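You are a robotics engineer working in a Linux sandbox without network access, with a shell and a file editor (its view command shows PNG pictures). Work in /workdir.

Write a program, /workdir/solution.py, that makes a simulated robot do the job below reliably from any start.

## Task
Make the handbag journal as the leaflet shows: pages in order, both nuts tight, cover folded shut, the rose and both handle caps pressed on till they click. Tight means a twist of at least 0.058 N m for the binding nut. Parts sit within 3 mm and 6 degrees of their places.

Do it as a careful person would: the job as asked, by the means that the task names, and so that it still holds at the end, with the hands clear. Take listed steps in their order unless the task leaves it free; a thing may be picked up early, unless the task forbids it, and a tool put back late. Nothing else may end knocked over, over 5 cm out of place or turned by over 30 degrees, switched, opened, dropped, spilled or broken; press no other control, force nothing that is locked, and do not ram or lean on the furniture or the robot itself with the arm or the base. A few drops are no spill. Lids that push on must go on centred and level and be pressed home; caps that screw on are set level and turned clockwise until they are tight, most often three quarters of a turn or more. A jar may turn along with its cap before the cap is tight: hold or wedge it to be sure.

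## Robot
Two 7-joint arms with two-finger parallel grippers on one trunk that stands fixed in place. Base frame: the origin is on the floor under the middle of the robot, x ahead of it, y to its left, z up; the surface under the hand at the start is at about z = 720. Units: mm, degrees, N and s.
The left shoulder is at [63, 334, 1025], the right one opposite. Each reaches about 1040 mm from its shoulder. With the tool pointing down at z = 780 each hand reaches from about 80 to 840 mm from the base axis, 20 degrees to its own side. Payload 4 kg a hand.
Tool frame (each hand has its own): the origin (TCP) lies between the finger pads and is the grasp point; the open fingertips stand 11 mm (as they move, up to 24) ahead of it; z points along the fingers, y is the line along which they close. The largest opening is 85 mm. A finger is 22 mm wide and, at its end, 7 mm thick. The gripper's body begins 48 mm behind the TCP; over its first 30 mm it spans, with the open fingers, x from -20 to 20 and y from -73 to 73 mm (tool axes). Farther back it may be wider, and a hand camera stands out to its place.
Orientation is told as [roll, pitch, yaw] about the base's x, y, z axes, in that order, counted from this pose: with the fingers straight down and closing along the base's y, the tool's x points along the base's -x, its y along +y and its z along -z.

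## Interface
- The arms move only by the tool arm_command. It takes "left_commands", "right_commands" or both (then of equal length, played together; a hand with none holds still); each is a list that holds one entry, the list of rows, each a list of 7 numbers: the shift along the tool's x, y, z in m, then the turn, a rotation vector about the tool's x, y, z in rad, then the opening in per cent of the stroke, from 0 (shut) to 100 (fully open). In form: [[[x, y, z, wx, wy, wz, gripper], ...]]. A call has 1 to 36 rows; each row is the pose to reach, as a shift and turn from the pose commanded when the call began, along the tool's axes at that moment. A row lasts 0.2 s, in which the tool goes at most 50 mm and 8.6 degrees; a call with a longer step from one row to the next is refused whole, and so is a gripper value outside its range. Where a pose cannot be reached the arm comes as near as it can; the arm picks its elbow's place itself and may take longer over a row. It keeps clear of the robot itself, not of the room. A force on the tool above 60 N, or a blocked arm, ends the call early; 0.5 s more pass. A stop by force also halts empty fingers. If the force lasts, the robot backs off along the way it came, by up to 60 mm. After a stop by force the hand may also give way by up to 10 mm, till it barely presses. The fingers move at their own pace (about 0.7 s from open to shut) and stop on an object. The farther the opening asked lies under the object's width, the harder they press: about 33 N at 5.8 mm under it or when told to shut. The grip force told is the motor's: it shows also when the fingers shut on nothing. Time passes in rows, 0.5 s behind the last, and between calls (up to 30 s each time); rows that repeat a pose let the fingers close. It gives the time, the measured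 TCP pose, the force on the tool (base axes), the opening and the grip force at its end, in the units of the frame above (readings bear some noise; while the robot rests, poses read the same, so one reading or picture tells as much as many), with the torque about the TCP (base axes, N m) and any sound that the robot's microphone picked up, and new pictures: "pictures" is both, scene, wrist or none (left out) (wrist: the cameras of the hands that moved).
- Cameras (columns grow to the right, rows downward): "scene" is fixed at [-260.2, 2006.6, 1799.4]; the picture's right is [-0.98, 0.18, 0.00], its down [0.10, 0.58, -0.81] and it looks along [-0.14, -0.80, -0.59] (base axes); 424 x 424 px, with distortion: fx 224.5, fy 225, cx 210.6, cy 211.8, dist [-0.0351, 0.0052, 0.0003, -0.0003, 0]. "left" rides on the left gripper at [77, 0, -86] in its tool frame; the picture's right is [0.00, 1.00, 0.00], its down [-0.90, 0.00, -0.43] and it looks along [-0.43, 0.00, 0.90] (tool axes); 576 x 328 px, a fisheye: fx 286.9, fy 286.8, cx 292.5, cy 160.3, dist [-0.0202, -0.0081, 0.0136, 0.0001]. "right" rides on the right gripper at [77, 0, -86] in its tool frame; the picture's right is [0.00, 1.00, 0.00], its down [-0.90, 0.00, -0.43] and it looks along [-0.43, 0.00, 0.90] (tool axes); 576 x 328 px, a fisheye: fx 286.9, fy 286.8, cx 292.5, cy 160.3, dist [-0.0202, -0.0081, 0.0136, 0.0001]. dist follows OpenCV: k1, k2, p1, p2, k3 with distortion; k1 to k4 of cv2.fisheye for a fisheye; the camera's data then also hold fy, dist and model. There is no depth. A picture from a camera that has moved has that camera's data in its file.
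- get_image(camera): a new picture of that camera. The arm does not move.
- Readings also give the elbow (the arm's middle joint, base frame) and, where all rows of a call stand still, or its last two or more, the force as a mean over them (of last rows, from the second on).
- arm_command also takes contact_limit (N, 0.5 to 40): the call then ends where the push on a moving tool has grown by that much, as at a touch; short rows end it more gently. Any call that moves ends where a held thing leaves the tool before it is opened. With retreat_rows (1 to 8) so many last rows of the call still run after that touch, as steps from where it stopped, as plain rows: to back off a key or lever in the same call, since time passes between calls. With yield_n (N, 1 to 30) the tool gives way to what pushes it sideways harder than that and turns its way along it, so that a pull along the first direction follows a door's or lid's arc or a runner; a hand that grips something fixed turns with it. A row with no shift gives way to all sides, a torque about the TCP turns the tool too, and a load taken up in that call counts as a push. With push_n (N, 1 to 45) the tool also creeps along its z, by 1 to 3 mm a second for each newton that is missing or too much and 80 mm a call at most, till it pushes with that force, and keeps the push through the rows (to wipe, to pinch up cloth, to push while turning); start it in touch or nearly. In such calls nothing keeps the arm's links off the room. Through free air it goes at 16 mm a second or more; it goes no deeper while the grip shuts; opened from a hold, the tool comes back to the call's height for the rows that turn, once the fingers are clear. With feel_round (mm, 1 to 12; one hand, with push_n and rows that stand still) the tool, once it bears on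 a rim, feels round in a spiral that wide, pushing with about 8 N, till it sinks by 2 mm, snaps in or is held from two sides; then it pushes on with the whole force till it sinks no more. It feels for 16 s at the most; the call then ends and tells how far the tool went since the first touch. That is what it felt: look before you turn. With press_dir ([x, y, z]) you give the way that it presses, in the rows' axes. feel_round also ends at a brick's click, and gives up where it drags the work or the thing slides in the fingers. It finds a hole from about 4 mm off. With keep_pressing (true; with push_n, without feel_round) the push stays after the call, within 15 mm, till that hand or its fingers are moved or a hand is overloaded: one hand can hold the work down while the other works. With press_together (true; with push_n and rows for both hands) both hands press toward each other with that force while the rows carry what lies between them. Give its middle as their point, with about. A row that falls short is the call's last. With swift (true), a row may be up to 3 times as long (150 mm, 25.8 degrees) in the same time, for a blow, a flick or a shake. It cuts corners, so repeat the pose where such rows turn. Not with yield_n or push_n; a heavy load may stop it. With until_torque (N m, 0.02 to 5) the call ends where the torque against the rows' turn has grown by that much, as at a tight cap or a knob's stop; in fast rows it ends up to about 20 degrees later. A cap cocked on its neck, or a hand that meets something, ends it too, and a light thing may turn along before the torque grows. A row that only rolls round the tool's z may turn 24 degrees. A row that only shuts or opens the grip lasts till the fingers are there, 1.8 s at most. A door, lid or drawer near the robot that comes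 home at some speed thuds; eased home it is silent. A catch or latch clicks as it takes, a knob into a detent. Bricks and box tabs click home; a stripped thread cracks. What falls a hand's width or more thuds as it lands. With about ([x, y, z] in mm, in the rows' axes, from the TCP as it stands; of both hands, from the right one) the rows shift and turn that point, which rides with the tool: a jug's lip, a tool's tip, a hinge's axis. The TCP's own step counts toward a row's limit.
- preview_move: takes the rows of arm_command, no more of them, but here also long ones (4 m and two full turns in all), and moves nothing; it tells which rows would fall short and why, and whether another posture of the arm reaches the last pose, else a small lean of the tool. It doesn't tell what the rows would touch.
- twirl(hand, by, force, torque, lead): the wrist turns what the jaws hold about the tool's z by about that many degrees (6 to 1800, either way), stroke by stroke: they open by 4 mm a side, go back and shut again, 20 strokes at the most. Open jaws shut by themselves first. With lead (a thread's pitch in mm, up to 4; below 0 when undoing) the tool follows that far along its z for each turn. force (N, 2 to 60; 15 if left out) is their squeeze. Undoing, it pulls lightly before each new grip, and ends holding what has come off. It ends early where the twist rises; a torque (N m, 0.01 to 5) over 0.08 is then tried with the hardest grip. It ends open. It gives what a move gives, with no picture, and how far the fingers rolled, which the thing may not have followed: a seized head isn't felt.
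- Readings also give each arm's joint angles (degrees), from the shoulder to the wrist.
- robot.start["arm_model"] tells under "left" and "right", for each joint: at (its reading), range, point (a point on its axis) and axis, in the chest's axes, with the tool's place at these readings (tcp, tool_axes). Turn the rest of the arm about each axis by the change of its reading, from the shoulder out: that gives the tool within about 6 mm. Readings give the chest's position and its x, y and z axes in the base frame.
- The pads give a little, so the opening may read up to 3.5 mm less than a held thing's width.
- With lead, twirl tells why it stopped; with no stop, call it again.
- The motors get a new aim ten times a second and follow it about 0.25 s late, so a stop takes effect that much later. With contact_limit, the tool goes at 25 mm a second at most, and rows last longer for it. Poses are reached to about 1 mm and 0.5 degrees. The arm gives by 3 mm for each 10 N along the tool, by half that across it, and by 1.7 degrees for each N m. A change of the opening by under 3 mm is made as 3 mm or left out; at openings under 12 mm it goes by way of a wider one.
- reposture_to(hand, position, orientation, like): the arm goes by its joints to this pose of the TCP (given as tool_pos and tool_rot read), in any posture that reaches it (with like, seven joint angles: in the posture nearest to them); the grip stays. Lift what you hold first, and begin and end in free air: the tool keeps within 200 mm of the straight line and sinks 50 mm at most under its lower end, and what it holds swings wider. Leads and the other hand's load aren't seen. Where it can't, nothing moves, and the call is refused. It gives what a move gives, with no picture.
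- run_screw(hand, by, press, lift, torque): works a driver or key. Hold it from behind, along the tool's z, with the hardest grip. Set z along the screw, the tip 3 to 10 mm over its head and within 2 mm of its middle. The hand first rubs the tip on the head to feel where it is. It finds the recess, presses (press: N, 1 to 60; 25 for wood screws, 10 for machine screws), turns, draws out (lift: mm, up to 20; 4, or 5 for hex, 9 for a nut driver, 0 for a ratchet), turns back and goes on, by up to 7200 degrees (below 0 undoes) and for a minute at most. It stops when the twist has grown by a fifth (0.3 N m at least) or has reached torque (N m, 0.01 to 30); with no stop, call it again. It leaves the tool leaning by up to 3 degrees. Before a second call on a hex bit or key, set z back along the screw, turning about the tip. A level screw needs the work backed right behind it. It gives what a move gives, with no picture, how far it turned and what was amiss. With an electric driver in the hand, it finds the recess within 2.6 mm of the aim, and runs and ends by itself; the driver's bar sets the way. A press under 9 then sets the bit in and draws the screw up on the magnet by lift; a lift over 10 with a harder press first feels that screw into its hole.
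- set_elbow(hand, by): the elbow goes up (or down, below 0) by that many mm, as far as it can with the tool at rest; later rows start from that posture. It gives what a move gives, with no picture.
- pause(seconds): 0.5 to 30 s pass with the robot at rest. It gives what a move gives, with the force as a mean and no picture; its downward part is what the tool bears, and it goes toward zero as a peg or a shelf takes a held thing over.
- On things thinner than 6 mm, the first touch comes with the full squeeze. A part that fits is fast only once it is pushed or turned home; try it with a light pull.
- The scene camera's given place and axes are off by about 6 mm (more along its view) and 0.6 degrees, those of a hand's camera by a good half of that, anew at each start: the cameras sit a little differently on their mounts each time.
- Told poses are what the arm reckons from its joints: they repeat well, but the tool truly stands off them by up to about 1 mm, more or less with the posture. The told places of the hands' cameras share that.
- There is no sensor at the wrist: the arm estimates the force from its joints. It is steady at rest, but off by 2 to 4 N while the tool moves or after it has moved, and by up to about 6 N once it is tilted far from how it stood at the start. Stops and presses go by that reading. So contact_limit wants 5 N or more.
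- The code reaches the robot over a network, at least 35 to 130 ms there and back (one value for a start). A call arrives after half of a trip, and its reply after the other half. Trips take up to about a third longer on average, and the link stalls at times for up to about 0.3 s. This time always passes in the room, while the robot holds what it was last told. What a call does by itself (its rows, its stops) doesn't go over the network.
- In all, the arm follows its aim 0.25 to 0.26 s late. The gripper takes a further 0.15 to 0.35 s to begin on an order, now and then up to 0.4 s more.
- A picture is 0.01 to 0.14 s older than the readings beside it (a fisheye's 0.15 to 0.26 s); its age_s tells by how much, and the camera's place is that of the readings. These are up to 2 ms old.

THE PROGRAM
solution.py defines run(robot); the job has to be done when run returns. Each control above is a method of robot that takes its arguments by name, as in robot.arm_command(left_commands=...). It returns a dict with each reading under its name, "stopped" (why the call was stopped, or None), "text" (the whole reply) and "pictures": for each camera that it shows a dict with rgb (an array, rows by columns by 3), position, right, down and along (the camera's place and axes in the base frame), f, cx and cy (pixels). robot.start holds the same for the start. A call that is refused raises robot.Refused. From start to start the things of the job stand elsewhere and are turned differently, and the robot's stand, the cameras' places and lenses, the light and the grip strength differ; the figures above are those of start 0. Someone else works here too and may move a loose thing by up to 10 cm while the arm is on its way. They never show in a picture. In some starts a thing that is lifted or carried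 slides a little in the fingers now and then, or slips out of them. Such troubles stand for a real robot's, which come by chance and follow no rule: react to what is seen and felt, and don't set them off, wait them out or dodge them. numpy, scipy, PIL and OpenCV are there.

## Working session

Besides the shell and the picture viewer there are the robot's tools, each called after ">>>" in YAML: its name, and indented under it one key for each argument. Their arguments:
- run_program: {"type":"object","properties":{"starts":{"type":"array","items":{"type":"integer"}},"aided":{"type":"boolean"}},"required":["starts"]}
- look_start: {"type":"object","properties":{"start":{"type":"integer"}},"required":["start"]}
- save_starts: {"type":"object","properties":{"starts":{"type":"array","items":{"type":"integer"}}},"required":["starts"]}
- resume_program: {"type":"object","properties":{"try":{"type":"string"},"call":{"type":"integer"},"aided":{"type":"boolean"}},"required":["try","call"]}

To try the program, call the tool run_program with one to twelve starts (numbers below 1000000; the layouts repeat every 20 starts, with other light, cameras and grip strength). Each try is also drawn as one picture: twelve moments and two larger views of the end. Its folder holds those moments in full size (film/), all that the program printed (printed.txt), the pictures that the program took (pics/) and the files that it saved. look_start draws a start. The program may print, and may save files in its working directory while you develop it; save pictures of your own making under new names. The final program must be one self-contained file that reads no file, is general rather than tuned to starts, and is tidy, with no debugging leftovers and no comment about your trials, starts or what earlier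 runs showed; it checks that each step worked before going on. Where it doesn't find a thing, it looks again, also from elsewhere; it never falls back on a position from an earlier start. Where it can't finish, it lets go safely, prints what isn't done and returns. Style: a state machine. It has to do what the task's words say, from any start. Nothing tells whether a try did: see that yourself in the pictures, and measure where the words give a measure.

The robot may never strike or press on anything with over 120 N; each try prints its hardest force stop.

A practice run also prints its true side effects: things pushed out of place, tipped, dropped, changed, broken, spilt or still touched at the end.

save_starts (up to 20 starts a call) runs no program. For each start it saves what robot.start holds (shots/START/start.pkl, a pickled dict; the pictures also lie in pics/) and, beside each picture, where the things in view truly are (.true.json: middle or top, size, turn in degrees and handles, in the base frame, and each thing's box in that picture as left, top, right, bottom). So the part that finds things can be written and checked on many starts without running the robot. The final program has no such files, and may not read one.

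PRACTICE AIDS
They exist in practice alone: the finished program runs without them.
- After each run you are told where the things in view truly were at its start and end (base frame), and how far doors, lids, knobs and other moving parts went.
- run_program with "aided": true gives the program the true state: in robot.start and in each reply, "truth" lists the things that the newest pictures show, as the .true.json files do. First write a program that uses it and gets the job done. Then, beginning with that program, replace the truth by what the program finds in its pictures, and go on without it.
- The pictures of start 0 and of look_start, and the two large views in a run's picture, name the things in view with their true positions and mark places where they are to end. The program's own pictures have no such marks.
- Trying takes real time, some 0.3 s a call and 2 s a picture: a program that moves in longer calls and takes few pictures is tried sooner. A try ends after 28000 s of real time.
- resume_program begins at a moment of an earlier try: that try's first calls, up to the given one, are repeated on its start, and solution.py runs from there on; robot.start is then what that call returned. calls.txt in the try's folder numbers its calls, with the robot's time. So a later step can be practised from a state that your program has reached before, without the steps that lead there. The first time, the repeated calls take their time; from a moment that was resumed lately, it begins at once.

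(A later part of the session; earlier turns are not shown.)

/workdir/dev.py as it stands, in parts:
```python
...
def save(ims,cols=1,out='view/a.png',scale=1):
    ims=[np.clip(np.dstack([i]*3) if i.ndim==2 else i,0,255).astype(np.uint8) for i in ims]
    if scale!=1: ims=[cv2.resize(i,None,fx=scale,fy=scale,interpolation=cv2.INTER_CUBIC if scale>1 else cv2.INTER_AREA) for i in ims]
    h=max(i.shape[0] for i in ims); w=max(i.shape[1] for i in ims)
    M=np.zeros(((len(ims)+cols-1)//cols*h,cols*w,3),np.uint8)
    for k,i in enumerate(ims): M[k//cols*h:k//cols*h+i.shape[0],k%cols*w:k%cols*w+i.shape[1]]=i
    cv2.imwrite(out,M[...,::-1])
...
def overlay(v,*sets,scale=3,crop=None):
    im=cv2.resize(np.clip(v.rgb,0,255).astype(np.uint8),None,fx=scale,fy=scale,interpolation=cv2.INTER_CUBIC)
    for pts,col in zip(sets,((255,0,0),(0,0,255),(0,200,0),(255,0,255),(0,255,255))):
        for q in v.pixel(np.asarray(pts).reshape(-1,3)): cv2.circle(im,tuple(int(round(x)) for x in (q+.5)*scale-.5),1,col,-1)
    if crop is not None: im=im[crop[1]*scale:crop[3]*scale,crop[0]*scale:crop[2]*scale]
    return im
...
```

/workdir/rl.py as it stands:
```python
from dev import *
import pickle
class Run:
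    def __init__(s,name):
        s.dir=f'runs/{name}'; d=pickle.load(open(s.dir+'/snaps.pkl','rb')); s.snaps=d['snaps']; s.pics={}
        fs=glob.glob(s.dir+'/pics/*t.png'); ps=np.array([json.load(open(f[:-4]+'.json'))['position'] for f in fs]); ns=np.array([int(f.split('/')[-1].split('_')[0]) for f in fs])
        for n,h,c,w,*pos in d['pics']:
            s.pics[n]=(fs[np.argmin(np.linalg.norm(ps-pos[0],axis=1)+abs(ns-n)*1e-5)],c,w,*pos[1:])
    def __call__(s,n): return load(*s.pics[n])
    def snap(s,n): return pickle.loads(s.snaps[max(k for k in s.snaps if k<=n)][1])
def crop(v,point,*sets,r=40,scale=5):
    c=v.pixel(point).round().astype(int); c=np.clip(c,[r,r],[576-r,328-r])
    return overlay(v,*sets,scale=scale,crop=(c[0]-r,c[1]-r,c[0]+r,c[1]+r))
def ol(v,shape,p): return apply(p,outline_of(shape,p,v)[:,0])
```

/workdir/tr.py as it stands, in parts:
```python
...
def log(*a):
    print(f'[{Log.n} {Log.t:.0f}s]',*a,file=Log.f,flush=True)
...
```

```bash
cd /workdir; cat > lg.sh <<'E'
#!/bin/bash
# lg.sh run from to
awk -v a=$2 -v b=$3 '{n=substr($1,2)+0} n>=a && n<=b' runs/$1/log.txt | grep -v " pick \| foot " | sed -e 's/ q \[.*//' -e 's/-> None (/(/' -e 's/\], /] /g' -e 's/, /,/g' -e 's/  */ /g' | cut -c1-${4:-200}
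E
chmod +x lg.sh; ./lg.sh 023_start6 52 185
```

```text
[54 134s] locate ['V54'] ([308.5,392.4,726.3] -165.0,0.0) -> [([308.0,392.4,726.3] -165.0,0.0),0.55]
[54 134s] fit_edges ['V54','V48','V51'] -> [([308.4,392.4,726.4] -165.0,0.0),0.94]
[56 138s] left touch ([310.8,393.1,766.8] 15.0,174.0) ([310.8,393.1,753.8] 15.0,174.0) -> False ([311.1,392.6,753.7] 15.1,174.0) w 40.3 F [-0.1,0.8,-1.2]
[57 139s] left grip 0 ([311.1,392.6,753.7] 15.0,174.0) w 23.6 F [-0.1,1.0,-1.1]
[59 145s] fit_held V59 rose ([513.8,26.2,803.6] -89.8,0.1) -> ([514.1,25.9,803.6] -89.8,0.1)
[59 145s] fit_cover ['V59'] ([512.1,48.7,735.0] 90.0,0.0) -> ([512.1,49.0,735.0] 90.0,0.0)
[61 149s] left touch ([512.3,29.9,799.8] 90.0,174.0) ([512.3,29.9,788.8] 90.0,174.0) -> True ([512.8,29.5,792.2] 89.7,174.2) w 23.6 F [-0.1,1.1,1.0]
[62 152s] left push 5 ([512.7,29.1,792.2] 89.7,174.1) w 23.6 F [-0.8,2.0,4.4]
[63 153s] left push 3 ([512.7,29.1,792.2] 89.7,174.1) w 23.6 F [-0.4,1.5,3.0]
[64 154s] left grip 29.6 ([512.3,29.2,790.6] 89.7,174.1) w 29.4 F [-1.1,0.7,-1.0]
[70 161s] left touch ([512.1,26.7,803.0] 90.0,180.0) ([512.1,26.7,795.0] 90.0,180.0) -> True ([512.0,26.4,799.8] 90.1,179.9) w 0.0 F [-1.8,0.0,1.0]
[71 164s] left push 22 ([512.7,26.3,799.1] 90.1,179.8) w 0.0 F [-7.2,3.6,21.8]
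[72 166s] ! arm_command heard: snap
[72 166s] left push 30 ([513.1,26.1,798.0] 90.1,179.6) w 0.0 F [-8.6,4.1,29.2]
[73 168s] left push 3 ([512.9,26.0,798.5] 90.1,179.7) w 0.0 F [-0.7,-0.8,3.1]
[77 175s] == LAY_HANDLE real 161
[78 180s] fit_cover ['V78'] ([511.7,48.9,734.7] 90.0,0.0) -> ([512.4,46.8,734.7] 90.3,0.0)
[79 183s] spot_handle V79 -> [([492.0,-184.6,736.0] 90.0,0.0),0.84]
[79 183s] fit_handle ['V79'] ([492.0,-184.6,736.0] 90.0,0.0) -> ([491.9,-185.2,736.6] 90.0,0.4)
[81 187s] fit_handle ['V81'] ([491.9,-185.2,736.6] 90.0,0.4) -> ([492.3,-184.8,730.8] 89.5,5.8)
[83 191s] right touch ([489.8,-281.8,770.4] -0.2,174.2) ([489.8,-281.8,754.4] -0.2,174.2) -> True ([490.1,-281.2,758.8] 0.1,174.1) w 27.6 F [0.1,-0.7,0.4]
[83 191s] XX Trouble the fingers met something before they were round the part
[84 192s] right grip 33.6 ([490.1,-281.2,758.8] 0.1,174.1) w 33.5 F [0.1,-0.2,-0.2]
[85 194s] == LAY_HANDLE real 177
[87 198s] fit_cover ['V87'] ([512.4,46.8,734.7] 90.3,0.0) -> ([513.3,47.9,734.7] 90.3,0.0)
[88 202s] spot_handle V88 -> [([491.5,-185.1,736.0] 90.0,0.0),0.85]
[88 202s] fit_handle ['V88'] ([491.5,-185.1,736.0] 90.0,0.0) -> ([491.8,-184.6,736.7] 90.0,0.3)
[90 206s] fit_handle ['V90'] ([491.8,-184.6,736.7] 90.0,0.3) -> ([491.7,-184.8,736.3] 89.8,1.0)
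[92 210s] right touch ([491.3,-282.5,773.4] -0.2,179.0) ([491.3,-282.5,757.4] -0.2,179.0) -> False ([492.2,-283.0,757.8] 0.0,178.9) w 28.5 F [0.7,-0.2,0.8]
[93 211s] right grip 0 ([492.3,-283.0,758.3] 0.0,178.9) w 10.8 F [0.6,0.9,1.8]
[96 216s] fit_handle ['V96'] ([513.2,13.9,760.7] 90.2,0.2) -> ([513.8,12.4,759.9] 90.1,0.8)
[98 220s] right touch ([514.8,-83.2,774.3] 0.6,179.2) ([514.8,-83.2,759.3] 0.6,179.2) -> False ([515.7,-83.4,759.2] 0.8,179.2) w 10.8 F [0.2,0.1,1.1]
[99 221s] right grip 20.8 ([515.7,-83.4,759.2] 0.3,179.2) w 21.1 F [-0.3,-0.1,0.0]
[102 227s] fit_cover ['V102'] ([513.3,47.9,734.7] 90.3,0.0) -> ([513.7,47.9,734.7] 90.2,0.0)
[102 227s] fit_handle ['V102'] ([513.9,13.9,737.7] 90.2,0.0) -> ([514.3,13.7,738.4] 90.3,0.4)
[102 227s] == PRESS_CAPS real 206
[103 230s] leads cap V103 [(1.21,295,-291),(0.98,270,-357),(0.57,422,-208)]
[108 239s] fit_part ['V105','V108'] cap [292.79,-292.62,732.0] -> [([292.2,-292.5,722.3] 0.0,0.0),0.27]
[108 239s] locate ['V105'] ([292.2,-292.5,722.3] 0.0,0.0) -> [([292.7,-292.5,722.3] 0.0,0.0),0.51]
[108 239s] locate ['V108'] ([292.2,-292.5,722.3] 0.0,0.0) -> [([292.2,-292.5,722.3] 0.0,0.0),0.04]
[108 239s] leads cap V108 [(1.14,367,-282),(0.98,270,-357),(0.57,422,-208),(0.48,444,-202)]
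[114 250s] fit_part ['V111','V114'] cap [366.77,-284.73,732.0] -> [([367.4,-283.6,725.8] 0.0,0.0),0.53]
[114 250s] locate ['V111'] ([367.4,-283.6,725.8] 0.0,0.0) -> [([367.9,-283.6,725.8] 0.0,0.0),0.54]
[114 250s] locate ['V114'] ([367.4,-283.6,725.8] 0.0,0.0) -> [([367.4,-283.6,725.8] 0.0,0.0),0.53]
[117 255s] locate ['V117'] ([367.4,-283.6,725.8] -135.0,0.0) -> [([367.4,-283.9,725.8] -135.0,0.0),0.42]
[117 255s] fit_edges ['V117','V111','V114'] -> [([367.4,-283.7,725.8] -135.0,0.0),0.97]
[119 259s] right touch ([364.6,-286.5,767.1] 45.0,180.0) ([364.6,-286.5,753.1] 45.0,180.0) -> False ([365.4,-286.5,752.6] 45.3,179.9) w 29.4 F [1.6,-0.3,1.4]
[120 260s] right grip 0 ([365.4,-286.5,752.7] 45.3,179.9) w 12.7 F [1.8,-0.2,1.5]
[122 266s] fit_held V122 cap ([581.3,15.0,785.0] -14.9,0.1) -> ([581.7,15.6,785.0] -14.9,0.1)
[122 266s] fit_cover ['V122'] ([513.7,47.9,734.7] 90.2,0.0) -> ([514.0,48.2,734.7] 90.1,0.0)
[124 270s] right touch ([585.2,13.5,778.6] 165.4,179.9) ([585.2,13.5,767.1] 165.4,179.9) -> False ([585.0,13.5,769.2] 165.4,179.6) w 12.7 F [0.1,-0.8,4.1]
[125 272s] right push 5 ([585.3,13.4,769.1] 165.4,179.6) w 12.7 F [0.4,-1.1,5.1]
[126 274s] right push 3 ([584.6,13.2,769.2] 165.4,179.8) w 12.7 F [0.7,-0.9,2.8]
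[127 275s] right grip 18.7 ([584.8,13.2,767.9] 165.4,179.6) w 18.9 F [0.0,-0.1,0.8]
[133 282s] right touch ([585.7,13.1,782.8] 165.2,180.0) ([585.7,13.1,774.8] 165.2,180.0) -> True ([585.5,13.1,778.4] 165.4,179.8) w 0.0 F [-0.4,0.2,3.1]
[134 285s] ! arm_command heard: snap
[134 285s] right push 22 ([587.3,14.1,776.7] 165.4,179.6) w 0.0 F [-4.7,-3.8,21.5]
[135 286s] right push 3 ([585.6,13.4,777.1] 165.4,179.7) w 0.0 F [2.1,-0.2,2.9]
[136 287s] == PRESS_CAPS real 279
[138 294s] leads cap V138 [(0.98,270,-357),(0.58,422,-208),(0.48,444,-202)]
[139 296s] leads cap V139 [(0.98,270,-357),(0.68,492,-283),(0.58,422,-208),(0.58,440,-48),(0.57,563,-202),(0.57,455,-2)]
[140 299s] leads cap V140 [(0.98,270,-357),(0.68,492,-283),(0.67,439,-46),(0.58,422,-208),(0.57,563,-202),(0.57,455,-2)]
[145 310s] fit_part ['V142','V145'] cap [262.78,-362.35,732.0] -> [([263.0,-362.8,719.6] 0.0,0.0),0.4]
[145 310s] locate ['V142'] ([263.0,-362.8,719.6] 0.0,0.0) -> [([263.5,-362.8,719.6] 0.0,0.0),0.39]
[145 310s] locate ['V145'] ([263.0,-362.8,719.6] 0.0,0.0) -> [([263.0,-362.8,719.6] 0.0,0.0),0.43]
[148 315s] locate ['V148'] ([263.0,-362.8,719.6] -135.0,0.0) -> [([263.0,-362.8,719.6] -135.0,0.0),0.3]
[148 315s] fit_edges ['V148','V142','V145'] -> [([263.0,-362.9,719.7] -135.0,0.0),0.94]
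[150 319s] right touch ([271.2,-354.7,763.2] 45.0,162.0) ([271.2,-354.7,749.2] 45.0,162.0) -> False ([272.3,-354.8,749.8] 45.0,161.9) w 28.8 F [1.7,1.3,-0.2]
[151 320s] ! arm_command stopped in row 1 (right hand): the held thing left the tool; the commanded pose is now the measured one
[151 320s] right grip 0 ([271.4,-354.9,751.4] 44.7,161.9) w 0.0 F [0.6,0.8,1.2]
[151 320s] XX Trouble the fingers did not close on the part
[152 321s] right grip 6.0 ([271.4,-354.9,751.5] 44.7,161.8) w 5.9 F [0.9,0.8,-0.5]
[153 323s] == PRESS_CAPS real 302
[159 334s] fit_part ['V156','V159'] cap [254.71,-366.52,732.0] -> [([255.8,-367.3,719.3] 0.0,0.0),0.41]
[159 334s] locate ['V156'] ([255.8,-367.3,719.3] 0.0,0.0) -> [([256.3,-366.8,719.3] 0.0,0.0),0.42]
[159 334s] locate ['V159'] ([255.8,-367.3,719.3] 0.0,0.0) -> [([255.8,-367.3,719.3] 0.0,0.0),0.43]
[162 339s] locate ['V162'] ([255.8,-367.3,719.3] -150.0,0.0) -> [([255.5,-367.6,719.3] -150.0,0.0),0.33]
[162 339s] fit_edges ['V162','V156','V159'] -> [([255.8,-367.4,719.7] -150.0,0.0),0.94]
[164 342s] right touch ([265.8,-361.6,763.2] 30.0,162.0) ([265.8,-361.6,749.2] 30.0,162.0) -> False ([265.8,-361.3,750.0] 30.2,161.7) w 29.4 F [1.1,0.9,0.4]
[165 344s] right grip 0 ([265.8,-361.3,750.1] 30.2,161.7) w 12.7 F [1.3,-0.2,1.1]
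[167 351s] fit_held V167 cap ([445.6,13.8,786.5] 15.0,0.4) -> ([446.0,13.6,786.5] 15.0,0.4)
[167 351s] fit_cover ['V167'] ([514.0,48.2,734.7] 90.1,0.0) -> ([515.1,48.4,734.7] 90.4,0.0)
[169 355s] right touch ([435.7,10.8,782.2] -164.4,161.7) ([435.7,10.8,770.7] -164.4,161.7) -> True ([436.4,10.4,772.6] -164.2,161.7) w 12.7 F [-1.6,-1.0,2.0]
[170 357s] right push 5 ([436.5,11.3,772.6] -164.2,161.7) w 12.7 F [-0.1,-2.0,4.4]
[171 359s] right push 3 ([436.4,11.3,772.7] -164.2,161.7) w 12.7 F [-1.0,-2.3,2.9]
[172 360s] right grip 18.7 ([436.4,11.3,772.7] -164.2,161.7) w 18.3 F [-0.9,-2.1,2.2]
[178 371s] right touch ([442.2,13.0,782.8] 15.1,180.0) ([442.2,13.0,774.8] 15.1,180.0) -> True ([443.4,13.4,778.5] 15.4,179.8) w 0.0 F [1.2,0.2,2.3]
[179 374s] ! arm_command heard: snap
[179 374s] right push 22 ([444.0,14.0,776.5] 15.3,179.6) w 0.0 F [-2.5,-5.1,21.9]
[180 376s] right push 3 ([443.6,13.5,777.0] 15.3,179.9) w 0.0 F [1.1,0.0,3.8]
[181 377s] == PRESS_CAPS real 366
[182 378s] right grip 6.0 ([443.2,12.5,800.2] 15.3,179.9) w 5.9 F [0.4,-0.7,-0.7]
```

```bash
cd /workdir && ./lg.sh 023_start7 31 112 | grep -v "leads\|locate\|fit_part\|spot_h\|left "; echo; ./lg.sh 023_start18 21 34;  ./lg.sh 023_start18 126 194 | grep -v "leads\|locate\|fit_part\|spot_h"
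```

```text
[31 84s] spot_cover V31 -> [([498.7,-74.4,734.0] 90.0,0.0),0.93]
[31 84s] fit_cover ['V31'] ([498.7,-74.4,734.0] 90.0,0.0) -> ([500.1,-74.7,735.0] 90.9,0.2)
[31 84s] == CALIBRATE real 69
[31 84s] == MAKE_ROOM real 69
[48 122s] fit_handle ['V48'] ([438.9,-277.8,736.0] 136.0,0.0) -> ([438.4,-279.0,729.4] 136.4,5.9)
[50 126s] fit_handle ['V50'] ([438.4,-279.0,729.4] 136.4,5.9) -> ([437.4,-277.9,729.3] 136.2,5.8)
[52 130s] right touch ([506.3,-344.1,774.4] 46.2,174.2) ([506.3,-344.1,758.4] 46.2,174.2) -> False ([507.0,-345.0,759.3] 46.1,174.4) w 28.3 F [-2.1,-0.6,3.7]
[53 132s] right grip 0 ([506.7,-344.1,758.9] 46.2,174.2) w 10.8 F [-1.6,0.6,2.8]
[57 136s] right touch ([510.8,-421.7,758.3] 46.3,180.0) -> False ([511.8,-421.8,758.9] 46.3,179.8) w 10.8 F [-0.6,0.1,0.9]
[58 138s] right grip 20.8 ([511.6,-421.6,758.9] 46.3,179.7) w 21.2 F [-0.5,0.6,0.2]
[59 139s] == MAKE_ROOM real 117
[69 159s] fit_handle ['V69'] ([441.5,-353.6,736.0] 136.0,0.0) -> ([440.8,-354.1,735.5] 136.3,3.2)
[69 159s] == PRESS_ROSE real 131
[83 191s] fit_held V83 rose ([501.1,-96.9,806.3] -89.1,0.2) -> ([501.4,-96.7,806.3] -89.1,0.2)
[83 191s] fit_cover ['V83'] ([500.1,-74.7,735.3] 90.9,0.0) -> ([500.4,-74.7,735.3] 91.0,0.0)
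[87 200s] ! arm_command heard: snap
[93 211s] == LAY_HANDLE real 187
[94 214s] fit_cover ['V94'] ([501.3,-74.1,735.0] 91.1,0.0) -> ([500.8,-75.6,735.0] 91.0,0.0)
[95 218s] fit_handle ['V95'] ([441.9,-353.5,736.0] 136.0,0.0) -> ([440.8,-354.1,735.2] 136.3,3.3)
[97 222s] fit_handle ['V97'] ([440.8,-354.1,735.2] 136.3,3.3) -> ([440.6,-354.3,735.1] 136.3,3.7)
[99 226s] right touch ([511.2,-423.2,767.2] 46.2,176.3) ([511.2,-423.2,751.2] 46.2,176.3) -> True ([510.0,-423.2,757.4] 46.0,176.4) w 27.9 F [-1.4,-0.4,1.9]
[99 226s] XX Trouble the fingers met something before they were round the part
[100 228s] right grip 33.9 ([511.0,-422.3,757.5] 46.5,176.4) w 34.1 F [-1.5,-0.1,0.6]
[101 229s] == LAY_HANDLE real 202
[103 232s] fit_cover ['V103'] ([500.8,-75.6,735.0] 91.0,0.0) -> ([500.4,-74.8,735.0] 91.1,0.0)
[104 236s] fit_handle ['V104'] ([441.9,-352.8,736.0] 136.0,0.0) -> ([440.6,-354.3,735.0] 136.3,3.3)
[106 240s] fit_handle ['V106'] ([440.6,-354.3,735.0] 136.3,3.3) -> ([440.8,-354.2,735.4] 136.2,3.9)
[108 244s] right touch ([511.2,-423.2,767.3] 46.1,176.1) ([511.2,-423.2,751.3] 46.1,176.1) -> True ([511.8,-423.0,757.5] 46.2,176.0) w 27.6 F [-1.2,0.6,2.4]
[108 244s] XX Trouble the fingers met something before they were round the part
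[109 245s] right grip 33.6 ([511.9,-423.0,757.5] 46.2,176.0) w 33.5 F [-0.8,0.5,1.6]
[110 246s] == LAY_HANDLE real 217
[112 250s] fit_cover ['V112'] ([500.4,-74.8,735.0] 91.1,0.0) -> ([500.7,-75.7,735.0] 91.0,0.0)

[21 62s] spot_cover V21 -> [([641.2,1.7,734.0] 90.0,0.0),0.92]
[21 62s] fit_cover ['V21'] ([641.2,1.7,734.0] 90.0,0.0) -> ([639.6,2.4,730.0] 90.0,0.3)
[21 62s] == CALIBRATE real 53
[32 90s] right touch ([639.6,12.4,753.6] 0.0,180.0) -> False ([640.0,12.3,758.2] 0.1,179.8) w 0.0 F [-3.2,-1.0,4.9]
[32 90s] XX Trouble the cover was not felt
[33 92s] right grip 6.0 ([639.8,12.5,758.7] 0.1,179.8) w 6.1 F [-1.1,0.6,-0.2]
[34 93s] == SEAT_COVER real 78
[126 289s] == LAY_HANDLE real 250
[127 292s] fit_cover ['V127'] ([644.4,3.3,734.4] 89.9,0.0) -> ([645.4,3.1,734.4] 89.9,0.0)
[128 296s] fit_handle ['V128'] ([699.7,-305.3,736.0] -44.0,0.0) -> ([700.2,-304.6,731.6] -43.4,4.6)
[130 303s] fit_handle ['V130'] ([700.2,-304.6,731.6] -43.4,4.6) -> ([700.1,-305.5,731.2] -43.8,4.8)
[132 307s] right touch ([631.2,-238.1,773.1] -133.6,175.2) ([631.2,-238.1,757.1] -133.6,175.2) -> False ([631.4,-238.6,758.7] -133.9,175.2) w 27.9 F [-2.1,1.0,4.1]
[133 308s] right grip 0 ([632.4,-239.1,758.5] -133.9,175.5) w 10.7 F [0.1,0.1,2.8]
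[136 315s] fit_handle ['V136'] ([646.5,-31.2,761.0] 89.6,0.2) -> ([646.6,-30.5,760.6] 89.5,1.0)
[138 319s] right touch ([645.3,-128.3,774.6] -0.3,178.7) ([645.3,-128.3,759.6] -0.3,178.7) -> False ([645.3,-128.1,759.6] -0.1,179.0) w 10.7 F [-0.2,0.1,-1.5]
[139 320s] right grip 20.7 ([645.2,-128.2,759.7] -0.1,179.0) w 20.4 F [-0.2,0.2,-1.5]
[142 326s] fit_cover ['V142'] ([645.4,3.1,734.4] 89.9,0.0) -> ([645.2,3.2,734.4] 90.0,0.0)
[142 326s] fit_handle ['V142'] ([645.2,-30.8,737.4] 90.0,0.0) -> None
[142 326s] XX Trouble the handle's eyelets are not down on both pins
[142 326s] == LAY_HANDLE real 281
[143 327s] fit_cover ['V143'] ([645.2,3.2,734.4] 90.0,0.0) -> ([645.3,3.3,734.4] 89.9,0.0)
[144 331s] fit_handle ['V144'] ([645.0,-31.2,736.0] 90.0,0.0) -> ([645.1,-30.9,737.9] 89.9,0.6)
[146 335s] fit_handle ['V146'] ([645.1,-30.9,737.9] 89.9,0.6) -> ([644.9,-30.4,737.5] 89.9,0.7)
[148 339s] right touch ([644.9,-128.2,773.8] -0.1,179.3) ([644.9,-128.2,757.8] -0.1,179.3) -> False ([645.0,-128.7,757.8] -0.2,179.3) w 28.3 F [-2.2,0.0,0.1]
[149 340s] right grip 0 ([644.8,-128.2,758.0] -0.2,179.0) w 10.7 F [-2.5,-0.3,1.2]
[152 344s] fit_handle ['V152'] ([645.0,-30.8,760.2] 89.9,0.4) -> ([645.1,-31.6,758.9] 89.9,1.8)
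[154 348s] right touch ([645.4,-128.0,774.0] -0.2,178.8) ([645.4,-128.0,759.0] -0.2,178.8) -> False ([645.3,-127.6,759.7] -0.2,178.5) w 10.7 F [-1.4,3.4,-0.8]
[155 349s] right grip 20.7 ([645.3,-127.5,759.9] -0.2,178.5) w 21.2 F [-1.4,3.4,-0.7]
[158 355s] fit_cover ['V158'] ([645.3,3.3,734.4] 89.9,0.0) -> ([645.0,3.7,734.4] 90.1,0.0)
[158 355s] fit_handle ['V158'] ([645.1,-30.3,737.4] 90.1,0.0) -> None
[158 355s] XX Trouble the handle's eyelets are not down on both pins
[158 355s] == LAY_HANDLE real 308
[159 356s] fit_cover ['V159'] ([645.0,3.7,734.4] 90.1,0.0) -> ([645.4,3.5,734.4] 90.1,0.0)
[160 360s] fit_handle ['V160'] ([645.1,-30.0,736.0] 90.0,0.0) -> ([644.8,-30.1,737.9] 90.1,0.6)
[162 364s] fit_handle ['V162'] ([644.8,-30.1,737.9] 90.1,0.6) -> ([645.0,-29.9,737.4] 90.2,0.5)
[164 368s] right touch ([645.3,-127.7,773.5] 0.2,179.5) ([645.3,-127.7,757.5] 0.2,179.5) -> False ([645.8,-128.1,757.1] 0.2,179.4) w 27.9 F [0.8,1.0,-0.7]
[165 369s] right grip 0 ([645.6,-127.5,757.8] 0.2,179.2) w 10.7 F [1.3,0.8,-0.6]
[168 372s] fit_handle ['V168'] ([645.5,-30.5,760.2] 90.1,0.4) -> ([646.1,-30.9,756.7] 89.8,3.6)
[170 376s] right touch ([647.1,-128.2,776.0] 0.5,176.8) ([647.1,-128.2,761.0] 0.5,176.8) -> False ([647.3,-127.9,760.9] 0.7,177.1) w 10.7 F [0.6,-0.5,-1.9]
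[171 378s] right grip 20.7 ([647.3,-127.9,761.0] 0.7,177.1) w 21.2 F [0.4,-0.4,-1.7]
[174 383s] fit_cover ['V174'] ([645.4,3.5,734.4] 90.1,0.0) -> ([644.4,3.1,734.4] 90.1,0.0)
[174 383s] fit_handle ['V174'] ([644.4,-30.9,737.4] 90.1,0.0) -> ([644.2,-31.0,738.2] 90.5,0.5)
[174 383s] == PRESS_CAPS real 335
[183 403s] fit_edges ['V183','V177','V180'] -> [([540.7,-216.4,725.3] -120.0,0.0),0.96]
[185 407s] right touch ([541.4,-215.2,767.6] 60.0,174.0) ([541.4,-215.2,753.6] 60.0,174.0) -> False ([541.0,-215.0,753.2] 60.2,174.1) w 28.8 F [-1.3,-0.3,1.6]
[186 408s] right grip 0 ([541.0,-215.0,753.4] 60.2,174.1) w 12.8 F [-1.3,-0.3,1.7]
[188 413s] fit_held V188 cap ([711.8,-30.0,785.0] 165.4,0.3) -> ([711.7,-29.4,785.0] 165.4,0.3)
[188 413s] fit_cover ['V188'] ([644.4,3.1,734.4] 90.1,0.0) -> None
[188 413s] XX Trouble the cover is not where it was
[192 420s] right touch ([541.0,-215.0,753.4] 60.2,174.1) -> False ([540.3,-214.3,753.3] 59.9,174.3) w 12.8 F [-1.3,1.6,-1.4]
[193 421s] right grip 18.8 ([540.3,-214.4,753.3] 59.9,174.3) w 18.9 F [-1.2,1.6,-1.4]
[194 423s] == SEAT_COVER real 371
```

```bash
cd /workdir && cat > t1.py <<'E'
from rl import *
ims=[]
for r,n in (('023_start7',48),('023_start7',97),('023_start6',81),('023_start18',142),('023_start18',168),('023_start18',188)):
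    ims.append(overlay(Run(r)(n),scale=1))
save(ims,2)
E
python t1.py
```

```text
(no output)
```

View /workdir/view/a.png

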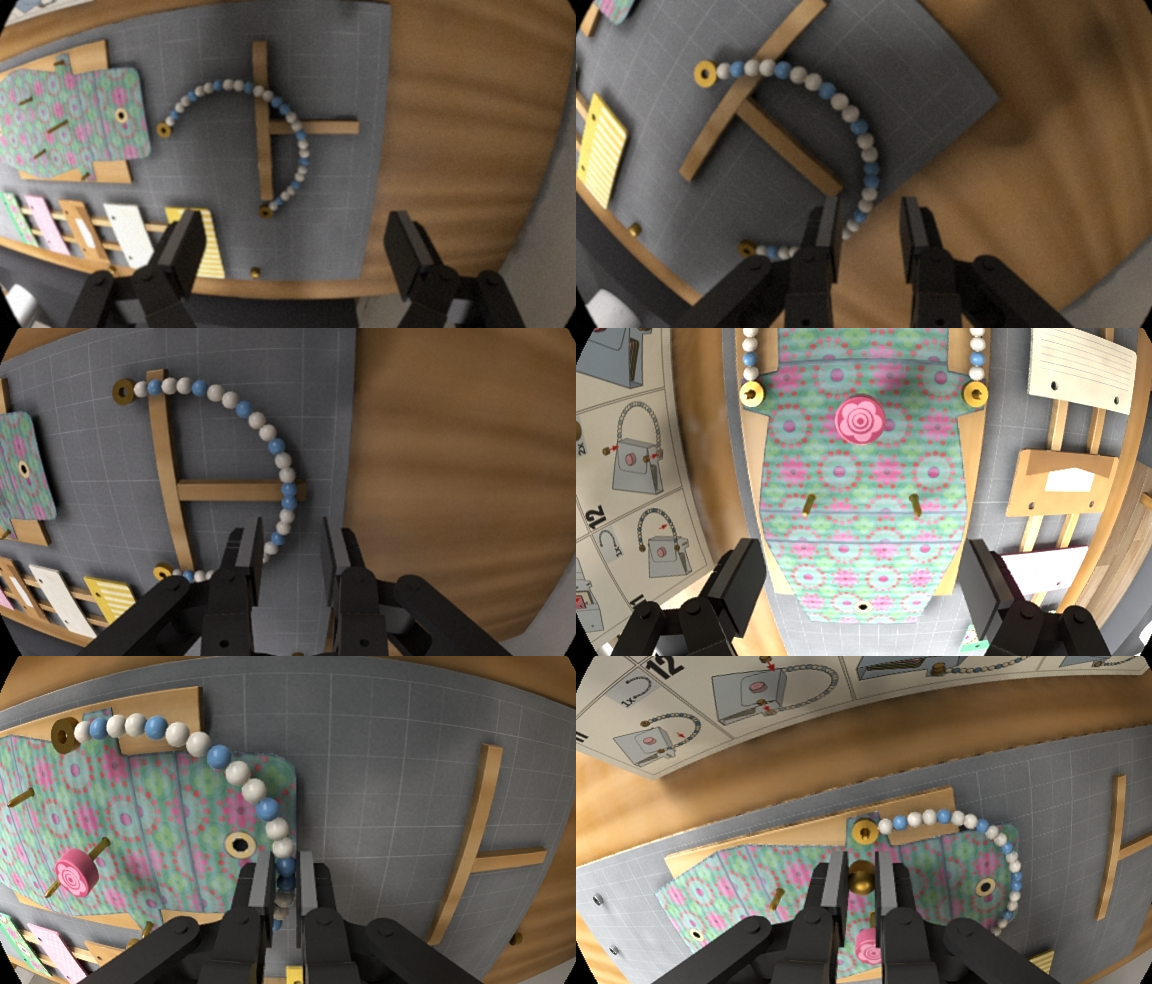

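```bash
cd /workdir && ./lg.sh 023_start16 140 216 | grep -v "leads\|locate\|spot_h\|fit_edges"; grep foot runs/023_start16/log.txt | uniq | tail -8; echo; ./lg.sh 023_start11 117 226 | grep -v "locate\|spot_h\|fit_edges"
```

```text
[140 300s] == LAY_HANDLE real 251
[141 304s] fit_cover ['V141'] ([600.5,44.5,733.1] 92.0,0.0) -> ([601.2,44.3,733.1] 92.1,0.0)
[142 307s] fit_handle ['V142'] ([702.2,-300.0,736.0] -50.0,0.0) -> ([700.9,-299.3,723.6] -50.3,7.9)
[144 315s] fit_handle ['V144'] ([700.9,-299.3,723.6] -50.3,7.9) -> ([701.0,-299.7,722.4] -50.5,9.5)
[146 318s] right touch ([641.9,-227.2,773.3] -140.3,170.5) ([641.9,-227.2,757.3] -140.3,170.5) -> False ([641.5,-227.0,757.5] -140.3,170.5) w 28.4 F [0.2,0.3,0.9]
[147 320s] right grip 0 ([641.5,-226.9,757.5] -140.3,170.5) w 10.8 F [0.1,0.5,0.7]
[150 327s] fit_handle ['V150'] ([601.4,10.3,759.1] 92.2,0.3) -> ([602.1,9.3,754.3] 91.8,3.5)
[152 331s] right touch ([607.6,-87.3,775.5] 2.5,176.1) ([607.6,-87.3,760.5] 2.5,176.1) -> False ([608.0,-86.8,760.6] 2.5,176.3) w 10.8 F [1.5,0.5,1.7]
[153 332s] right grip 20.8 ([608.0,-86.9,760.7] 2.5,176.4) w 21.1 F [1.4,0.3,1.9]
[156 338s] fit_cover ['V156'] ([601.2,44.3,733.1] 92.1,0.0) -> ([600.9,44.6,733.1] 92.3,0.0)
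[156 338s] fit_handle ['V156'] ([602.3,10.6,736.1] 92.3,0.0) -> ([602.3,10.3,736.9] 92.4,0.6)
[156 338s] == PRESS_CAPS real 281
[163 352s] fit_part ['V160','V163'] cap [515.43,-88.64,732.0] -> [([515.9,-88.1,723.9] 0.0,0.0),0.49]
[168 364s] right touch ([513.9,-91.6,765.3] 60.0,180.0) ([513.9,-91.6,751.3] 60.0,180.0) -> False ([514.5,-90.7,750.7] 60.2,179.8) w 28.8 F [-1.4,-3.4,1.6]
[169 365s] right grip 0 ([514.6,-90.7,750.8] 60.2,179.8) w 12.8 F [-1.3,-3.2,1.5]
[171 371s] fit_held V171 cap ([669.7,14.7,784.6] -12.7,0.3) -> ([669.4,14.8,784.6] -12.7,0.3)
[171 371s] fit_cover ['V171'] ([600.9,44.6,733.1] 92.3,0.0) -> ([601.1,44.2,733.1] 92.2,0.0)
[173 375s] right touch ([673.4,12.2,776.9] 167.4,179.8) ([673.4,12.2,765.4] 167.4,179.8) -> False ([674.2,13.1,767.1] 167.5,179.6) w 12.8 F [-0.5,-1.9,2.5]
[174 377s] right push 12 ([674.6,13.3,767.0] 167.5,179.7) w 12.8 F [-3.1,-3.4,11.6]
[175 380s] right push 19 ([675.5,13.6,766.2] 167.4,179.5) w 12.8 F [-5.1,-5.2,18.3]
[176 382s] right push 25 ([676.3,14.1,766.1] 167.4,179.4) w 12.8 F [-6.7,-5.9,24.7]
[177 384s] right push 3 ([675.7,13.5,766.4] 167.4,179.5) w 12.8 F [1.0,-2.0,3.2]
[178 386s] right grip 18.8 ([674.6,13.2,766.5] 167.4,179.8) w 18.7 F [0.6,-2.0,4.0]
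[184 392s] right touch ([674.1,12.4,781.2] 167.3,180.0) ([674.1,12.4,773.2] 167.3,180.0) -> False ([675.0,12.7,776.7] 167.4,179.7) w 0.0 F [1.6,-1.6,5.4]
[185 393s] XX Trouble the cap did not click
[186 395s] right grip 6.0 ([674.4,12.6,798.2] 167.4,179.9) w 5.9 F [-0.5,-1.9,0.7]
[187 396s] == PRESS_CAPS real 358
[198 424s] fit_part ['V195','V198'] cap [386.07,-270.32,732.0] -> [([384.2,-270.3,724.5] 0.0,0.0),0.49]
[203 436s] right touch ([383.0,-274.1,765.5] 75.0,180.0) ([383.0,-274.1,751.5] 75.0,180.0) -> False ([382.7,-274.4,751.5] 74.9,179.8) w 29.3 F [-0.7,-1.1,1.3]
[204 438s] right grip 0 ([382.8,-274.2,752.3] 74.9,179.9) w 12.8 F [-0.9,-0.1,1.5]
[206 444s] fit_held V206 cap ([670.4,12.3,785.9] -12.9,0.1) -> ([670.2,12.2,785.9] -12.9,0.1)
[206 444s] fit_cover ['V206'] ([601.1,44.2,733.1] 92.2,0.0) -> ([603.0,45.4,733.1] 92.4,0.0)
[208 447s] right touch ([676.6,13.3,778.3] 167.3,179.9) ([676.6,13.3,766.8] 167.3,179.9) -> True ([676.8,13.6,780.1] 167.5,179.9) w 12.8 F [0.7,-3.6,2.3]
[209 464s] ! arm_command the right tool went since the first touch: [2.0,-2.1,-0.1]
[209 464s] right push 9 ([679.3,11.6,779.4] 166.4,179.4) w 12.8 F [-0.7,3.4,7.5]
[210 467s] right push 3 ([678.7,8.4,779.8] 167.4,179.7) w 12.8 F [-0.1,0.4,3.0]
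[210 467s] XX Trouble the cap did not go on its post
[214 474s] right touch ([382.8,-274.2,752.3] 74.9,179.9) -> False ([383.2,-274.9,752.6] 75.1,179.9) w 12.8 F [0.4,-1.8,0.5]
[215 476s] right grip 18.8 ([383.2,-274.9,752.7] 75.1,179.9) w 18.7 F [0.4,-1.9,0.5]
[216 477s] == PRESS_CAPS real 473
[232 507s]     foot right -> 18.94
[234 527s]     foot right -> 19.14
[256 568s]     foot right -> 19.16
[258 588s]     foot right -> 18.74
[280 628s]     foot right -> 18.95
[282 648s]     foot right -> 18.77
[304 690s]     foot right -> 18.76
[306 709s]     foot right -> 18.83

[117 277s] fit_cover ['V117'] ([551.8,-116.9,734.8] 92.8,0.0) -> ([551.8,-116.9,734.8] 92.8,0.0)
[117 277s] fit_handle ['V117'] ([553.4,-150.8,737.8] 92.8,0.0) -> ([553.3,-150.7,738.5] 92.9,0.5)
[117 277s] == PRESS_CAPS real 253
[118 281s] leads cap V118 [(1.24,355,-437),(0.86,318,-391),(0.58,467,-379)]
[123 289s] fit_part ['V120','V123'] cap [356.07,-438.18,732.0] -> [([356.8,-437.0,725.4] 0.0,0.0),0.51]
[128 300s] right touch ([354.0,-439.9,766.9] 45.0,180.0) ([354.0,-439.9,752.9] 45.0,180.0) -> False ([354.8,-440.2,753.3] 45.0,179.8) w 29.6 F [0.9,0.3,-0.5]
[129 301s] right grip 0 ([354.8,-440.2,753.3] 45.0,179.8) w 12.8 F [0.8,0.1,-0.1]
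[131 307s] fit_held V131 cap ([621.6,-147.5,786.5] -12.4,0.1) -> ([621.8,-146.8,786.5] -12.4,0.1)
[131 307s] fit_cover ['V131'] ([551.8,-116.9,734.8] 92.8,0.0) -> ([551.3,-117.0,734.8] 92.9,0.0)
[133 311s] right touch ([624.6,-148.4,779.5] 167.9,179.8) ([624.6,-148.4,768.0] 167.9,179.8) -> False ([625.0,-148.1,770.0] 168.1,179.9) w 12.8 F [0.3,0.2,3.6]
[134 314s] right push 12 ([625.6,-147.9,769.7] 168.0,179.8) w 12.8 F [-1.9,-0.8,12.7]
[135 316s] right push 19 ([626.1,-147.9,768.1] 168.0,179.7) w 12.8 F [-2.7,-1.5,18.5]
[136 319s] right push 25 ([626.6,-147.6,767.9] 168.0,179.7) w 12.8 F [-4.7,-1.9,24.5]
[137 320s] right push 3 ([625.9,-148.0,768.2] 168.0,179.7) w 12.8 F [1.7,1.9,2.2]
[138 322s] right grip 18.8 ([625.6,-147.4,768.1] 168.1,179.7) w 18.4 F [1.1,1.6,2.5]
[144 328s] right touch ([625.3,-148.4,782.9] 167.8,180.0) ([625.3,-148.4,774.9] 167.8,180.0) -> False ([626.0,-148.5,778.6] 167.5,179.6) w 0.0 F [-1.0,0.3,2.7]
[145 329s] XX Trouble the cap did not click
[146 331s] right grip 6.0 ([625.4,-149.0,800.3] 167.5,179.7) w 6.1 F [1.3,1.1,-2.0]
[147 332s] == PRESS_CAPS real 328
[148 337s] leads cap V148 [(0.9,317,-392),(0.6,468,-380)]
[149 340s] leads cap V149 [(0.9,317,-392),(0.62,610,-369),(0.61,541,-455),(0.6,468,-380),(0.57,484,-221),(0.54,497,-170)]
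[150 343s] leads cap V150 [(0.9,317,-392),(0.64,483,-217),(0.62,610,-369),(0.61,541,-455),(0.6,468,-380),(0.54,497,-170)]
[151 345s] leads cap V151 [(0.9,317,-392),(0.71,629,-213),(0.7,611,-170),(0.64,483,-217),(0.62,610,-369),(0.61,541,-455)]
[152 348s] leads cap V152 [(0.9,317,-392),(0.75,476,5),(0.71,629,-213),(0.7,611,-170),(0.69,480,-116),(0.64,483,-217)]
[153 350s] leads cap V153 [(0.9,317,-392),(0.75,476,5),(0.71,629,-213),(0.7,611,-170),(0.69,480,-116),(0.64,483,-217)]
[158 361s] fit_part ['V155','V158'] cap [312.92,-390.68,732.0] -> [([320.0,-392.0,725.9] -83.5,88.9),0.38]
[164 379s] fit_part ['V155','V158','V161','V164'] cap [312.92,-390.68,732.0] -> [([319.9,-391.9,725.8] -71.4,86.3),0.37]
[169 390s] right touch ([320.1,-391.9,760.8] 2.5,160.0) ([320.1,-391.9,746.8] 2.5,160.0) -> False ([320.2,-391.9,746.4] 2.4,160.1) w 29.6 F [0.5,0.4,0.3]
[170 391s] right grip 0 ([320.2,-391.8,746.7] 2.4,160.1) w 12.8 F [0.8,-0.1,-0.1]
[174 400s] right touch ([374.6,-380.8,747.3] -117.6,170.1) -> True ([374.3,-381.0,753.8] -117.6,170.0) w 12.8 F [-0.5,-0.1,-0.6]
[175 401s] right grip 26.8 ([374.3,-381.0,753.8] -117.6,170.0) w 26.9 F [-0.3,0.3,-1.2]
[182 411s] fit_part ['V179','V182'] cap [374.85,-379.42,732.0] -> [([371.9,-385.0,731.9] -27.6,87.9),0.52]
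[188 429s] fit_part ['V179','V182','V185','V188'] cap [374.85,-379.42,732.0] -> [([372.0,-385.1,732.0] -27.4,87.0),0.49]
[193 439s] right touch ([378.9,-372.3,766.8] 62.0,165.0) ([378.9,-372.3,752.8] 62.0,165.0) -> False ([379.1,-372.3,752.4] 62.0,165.0) w 28.8 F [0.4,1.4,-1.0]
[194 440s] right grip 0 ([379.2,-372.2,752.6] 62.0,165.0) w 12.8 F [0.8,1.5,-0.9]
[196 444s] ! arm_command the right upper arm leant on something,up to 19 N|stops so far: 1|stopped in row 13 (right hand): the arm was blocked (upper arm on something outside); the commanded pose is n
[196 444s] XX Trouble the right arm stopped: stopped in row 13 (right hand): the arm was blocked (upper arm on something outside); the commanded pose is now the measured one
[197 445s] ! arm_command the right upper arm leant on something,up to 15 N|stops so far: 1
[198 448s] ! arm_command stops so far: 1
[199 450s] ! arm_command stops so far: 1
[200 451s] ! arm_command stops so far: 1
[200 451s] right touch ([379.2,-372.2,752.6] 62.0,165.0) -> False ([378.8,-371.7,752.7] 61.9,164.9) w 12.8 F [0.1,1.0,0.5]
[201 452s] ! arm_command stops so far: 1
[201 452s] right grip 18.8 ([378.7,-371.8,752.7] 61.9,164.9) w 18.9 F [0.2,0.9,0.7]
[202 454s] ! arm_command stops so far: 1
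[202 454s] == PRESS_CAPS real 426
[203 455s] ! arm_command stops so far: 1
[204 456s] ! arm_command stops so far: 1
[205 458s] ! arm_command stops so far: 1
[206 459s] ! arm_command stops so far: 1
[207 462s] ! arm_command stops so far: 1
[208 464s] ! arm_command stops so far: 1
[208 464s] fit_part ['V205','V208'] cap [373.76,-380.76,732.0] -> [([374.2,-379.9,726.2] 0.0,0.0),0.4]
[209 466s] ! arm_command stops so far: 1
[210 469s] ! arm_command stops so far: 1
[211 470s] ! arm_command stops so far: 1
[212 471s] ! arm_command stops so far: 1
[213 474s] ! arm_command stops so far: 1
[213 474s] right touch ([371.3,-383.4,767.3] 45.0,180.0) ([371.3,-383.4,753.3] 45.0,180.0) -> False ([371.9,-383.7,753.1] 45.5,179.6) w 29.6 F [-0.2,1.4,-1.5]
[214 475s] ! arm_command stops so far: 1
[214 475s] right grip 0 ([372.0,-383.8,753.2] 45.5,179.6) w 12.8 F [0.1,1.2,-1.4]
[215 476s] ! arm_command stops so far: 1
[216 481s] ! arm_command stops so far: 1
[216 481s] fit_held V216 cap ([620.4,-147.1,786.3] -11.7,0.2) -> ([621.1,-146.6,786.3] -11.7,0.2)
[216 481s] fit_cover ['V216'] ([551.3,-117.0,734.8] 92.9,0.0) -> ([552.5,-117.4,734.8] 92.6,0.0)
[217 483s] ! arm_command stops so far: 1
[218 484s] right touch ([625.2,-148.9,779.0] 168.1,179.6) ([625.2,-148.9,767.5] 168.1,179.6) -> True ([625.5,-148.1,781.8] 168.3,179.6) w 12.8 F [0.7,-0.3,0.2]
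[219 502s] ! arm_command the right tool went since the first touch: [0.6,3.8,-3.7]|stops so far: 1
[219 502s] right push 9 ([625.7,-144.6,777.8] 169.3,179.8) w 12.8 F [-0.7,1.1,5.3]
[220 504s] ! arm_command stops so far: 1
[220 504s] right push 3 ([625.7,-145.1,778.0] 168.3,179.9) w 12.8 F [0.1,1.4,3.3]
[220 504s] XX Trouble the cap did not go on its post
[221 505s] ! arm_command stops so far: 1
[222 509s] ! arm_command stops so far: 1
[223 510s] ! arm_command stops so far: 1
[224 512s] ! arm_command stops so far: 1
[224 512s] right touch ([372.0,-383.8,753.2] 45.5,179.6) -> False ([372.8,-383.5,753.1] 45.7,179.7) w 12.8 F [-0.7,0.0,-0.8]
[225 513s] ! arm_command stops so far: 1
[225 513s] right grip 18.8 ([372.8,-383.5,753.0] 45.7,179.7) w 18.9 F [-0.7,0.3,-0.9]
[226 515s] ! arm_command stops so far: 1
[226 515s] == PRESS_CAPS real 533
```

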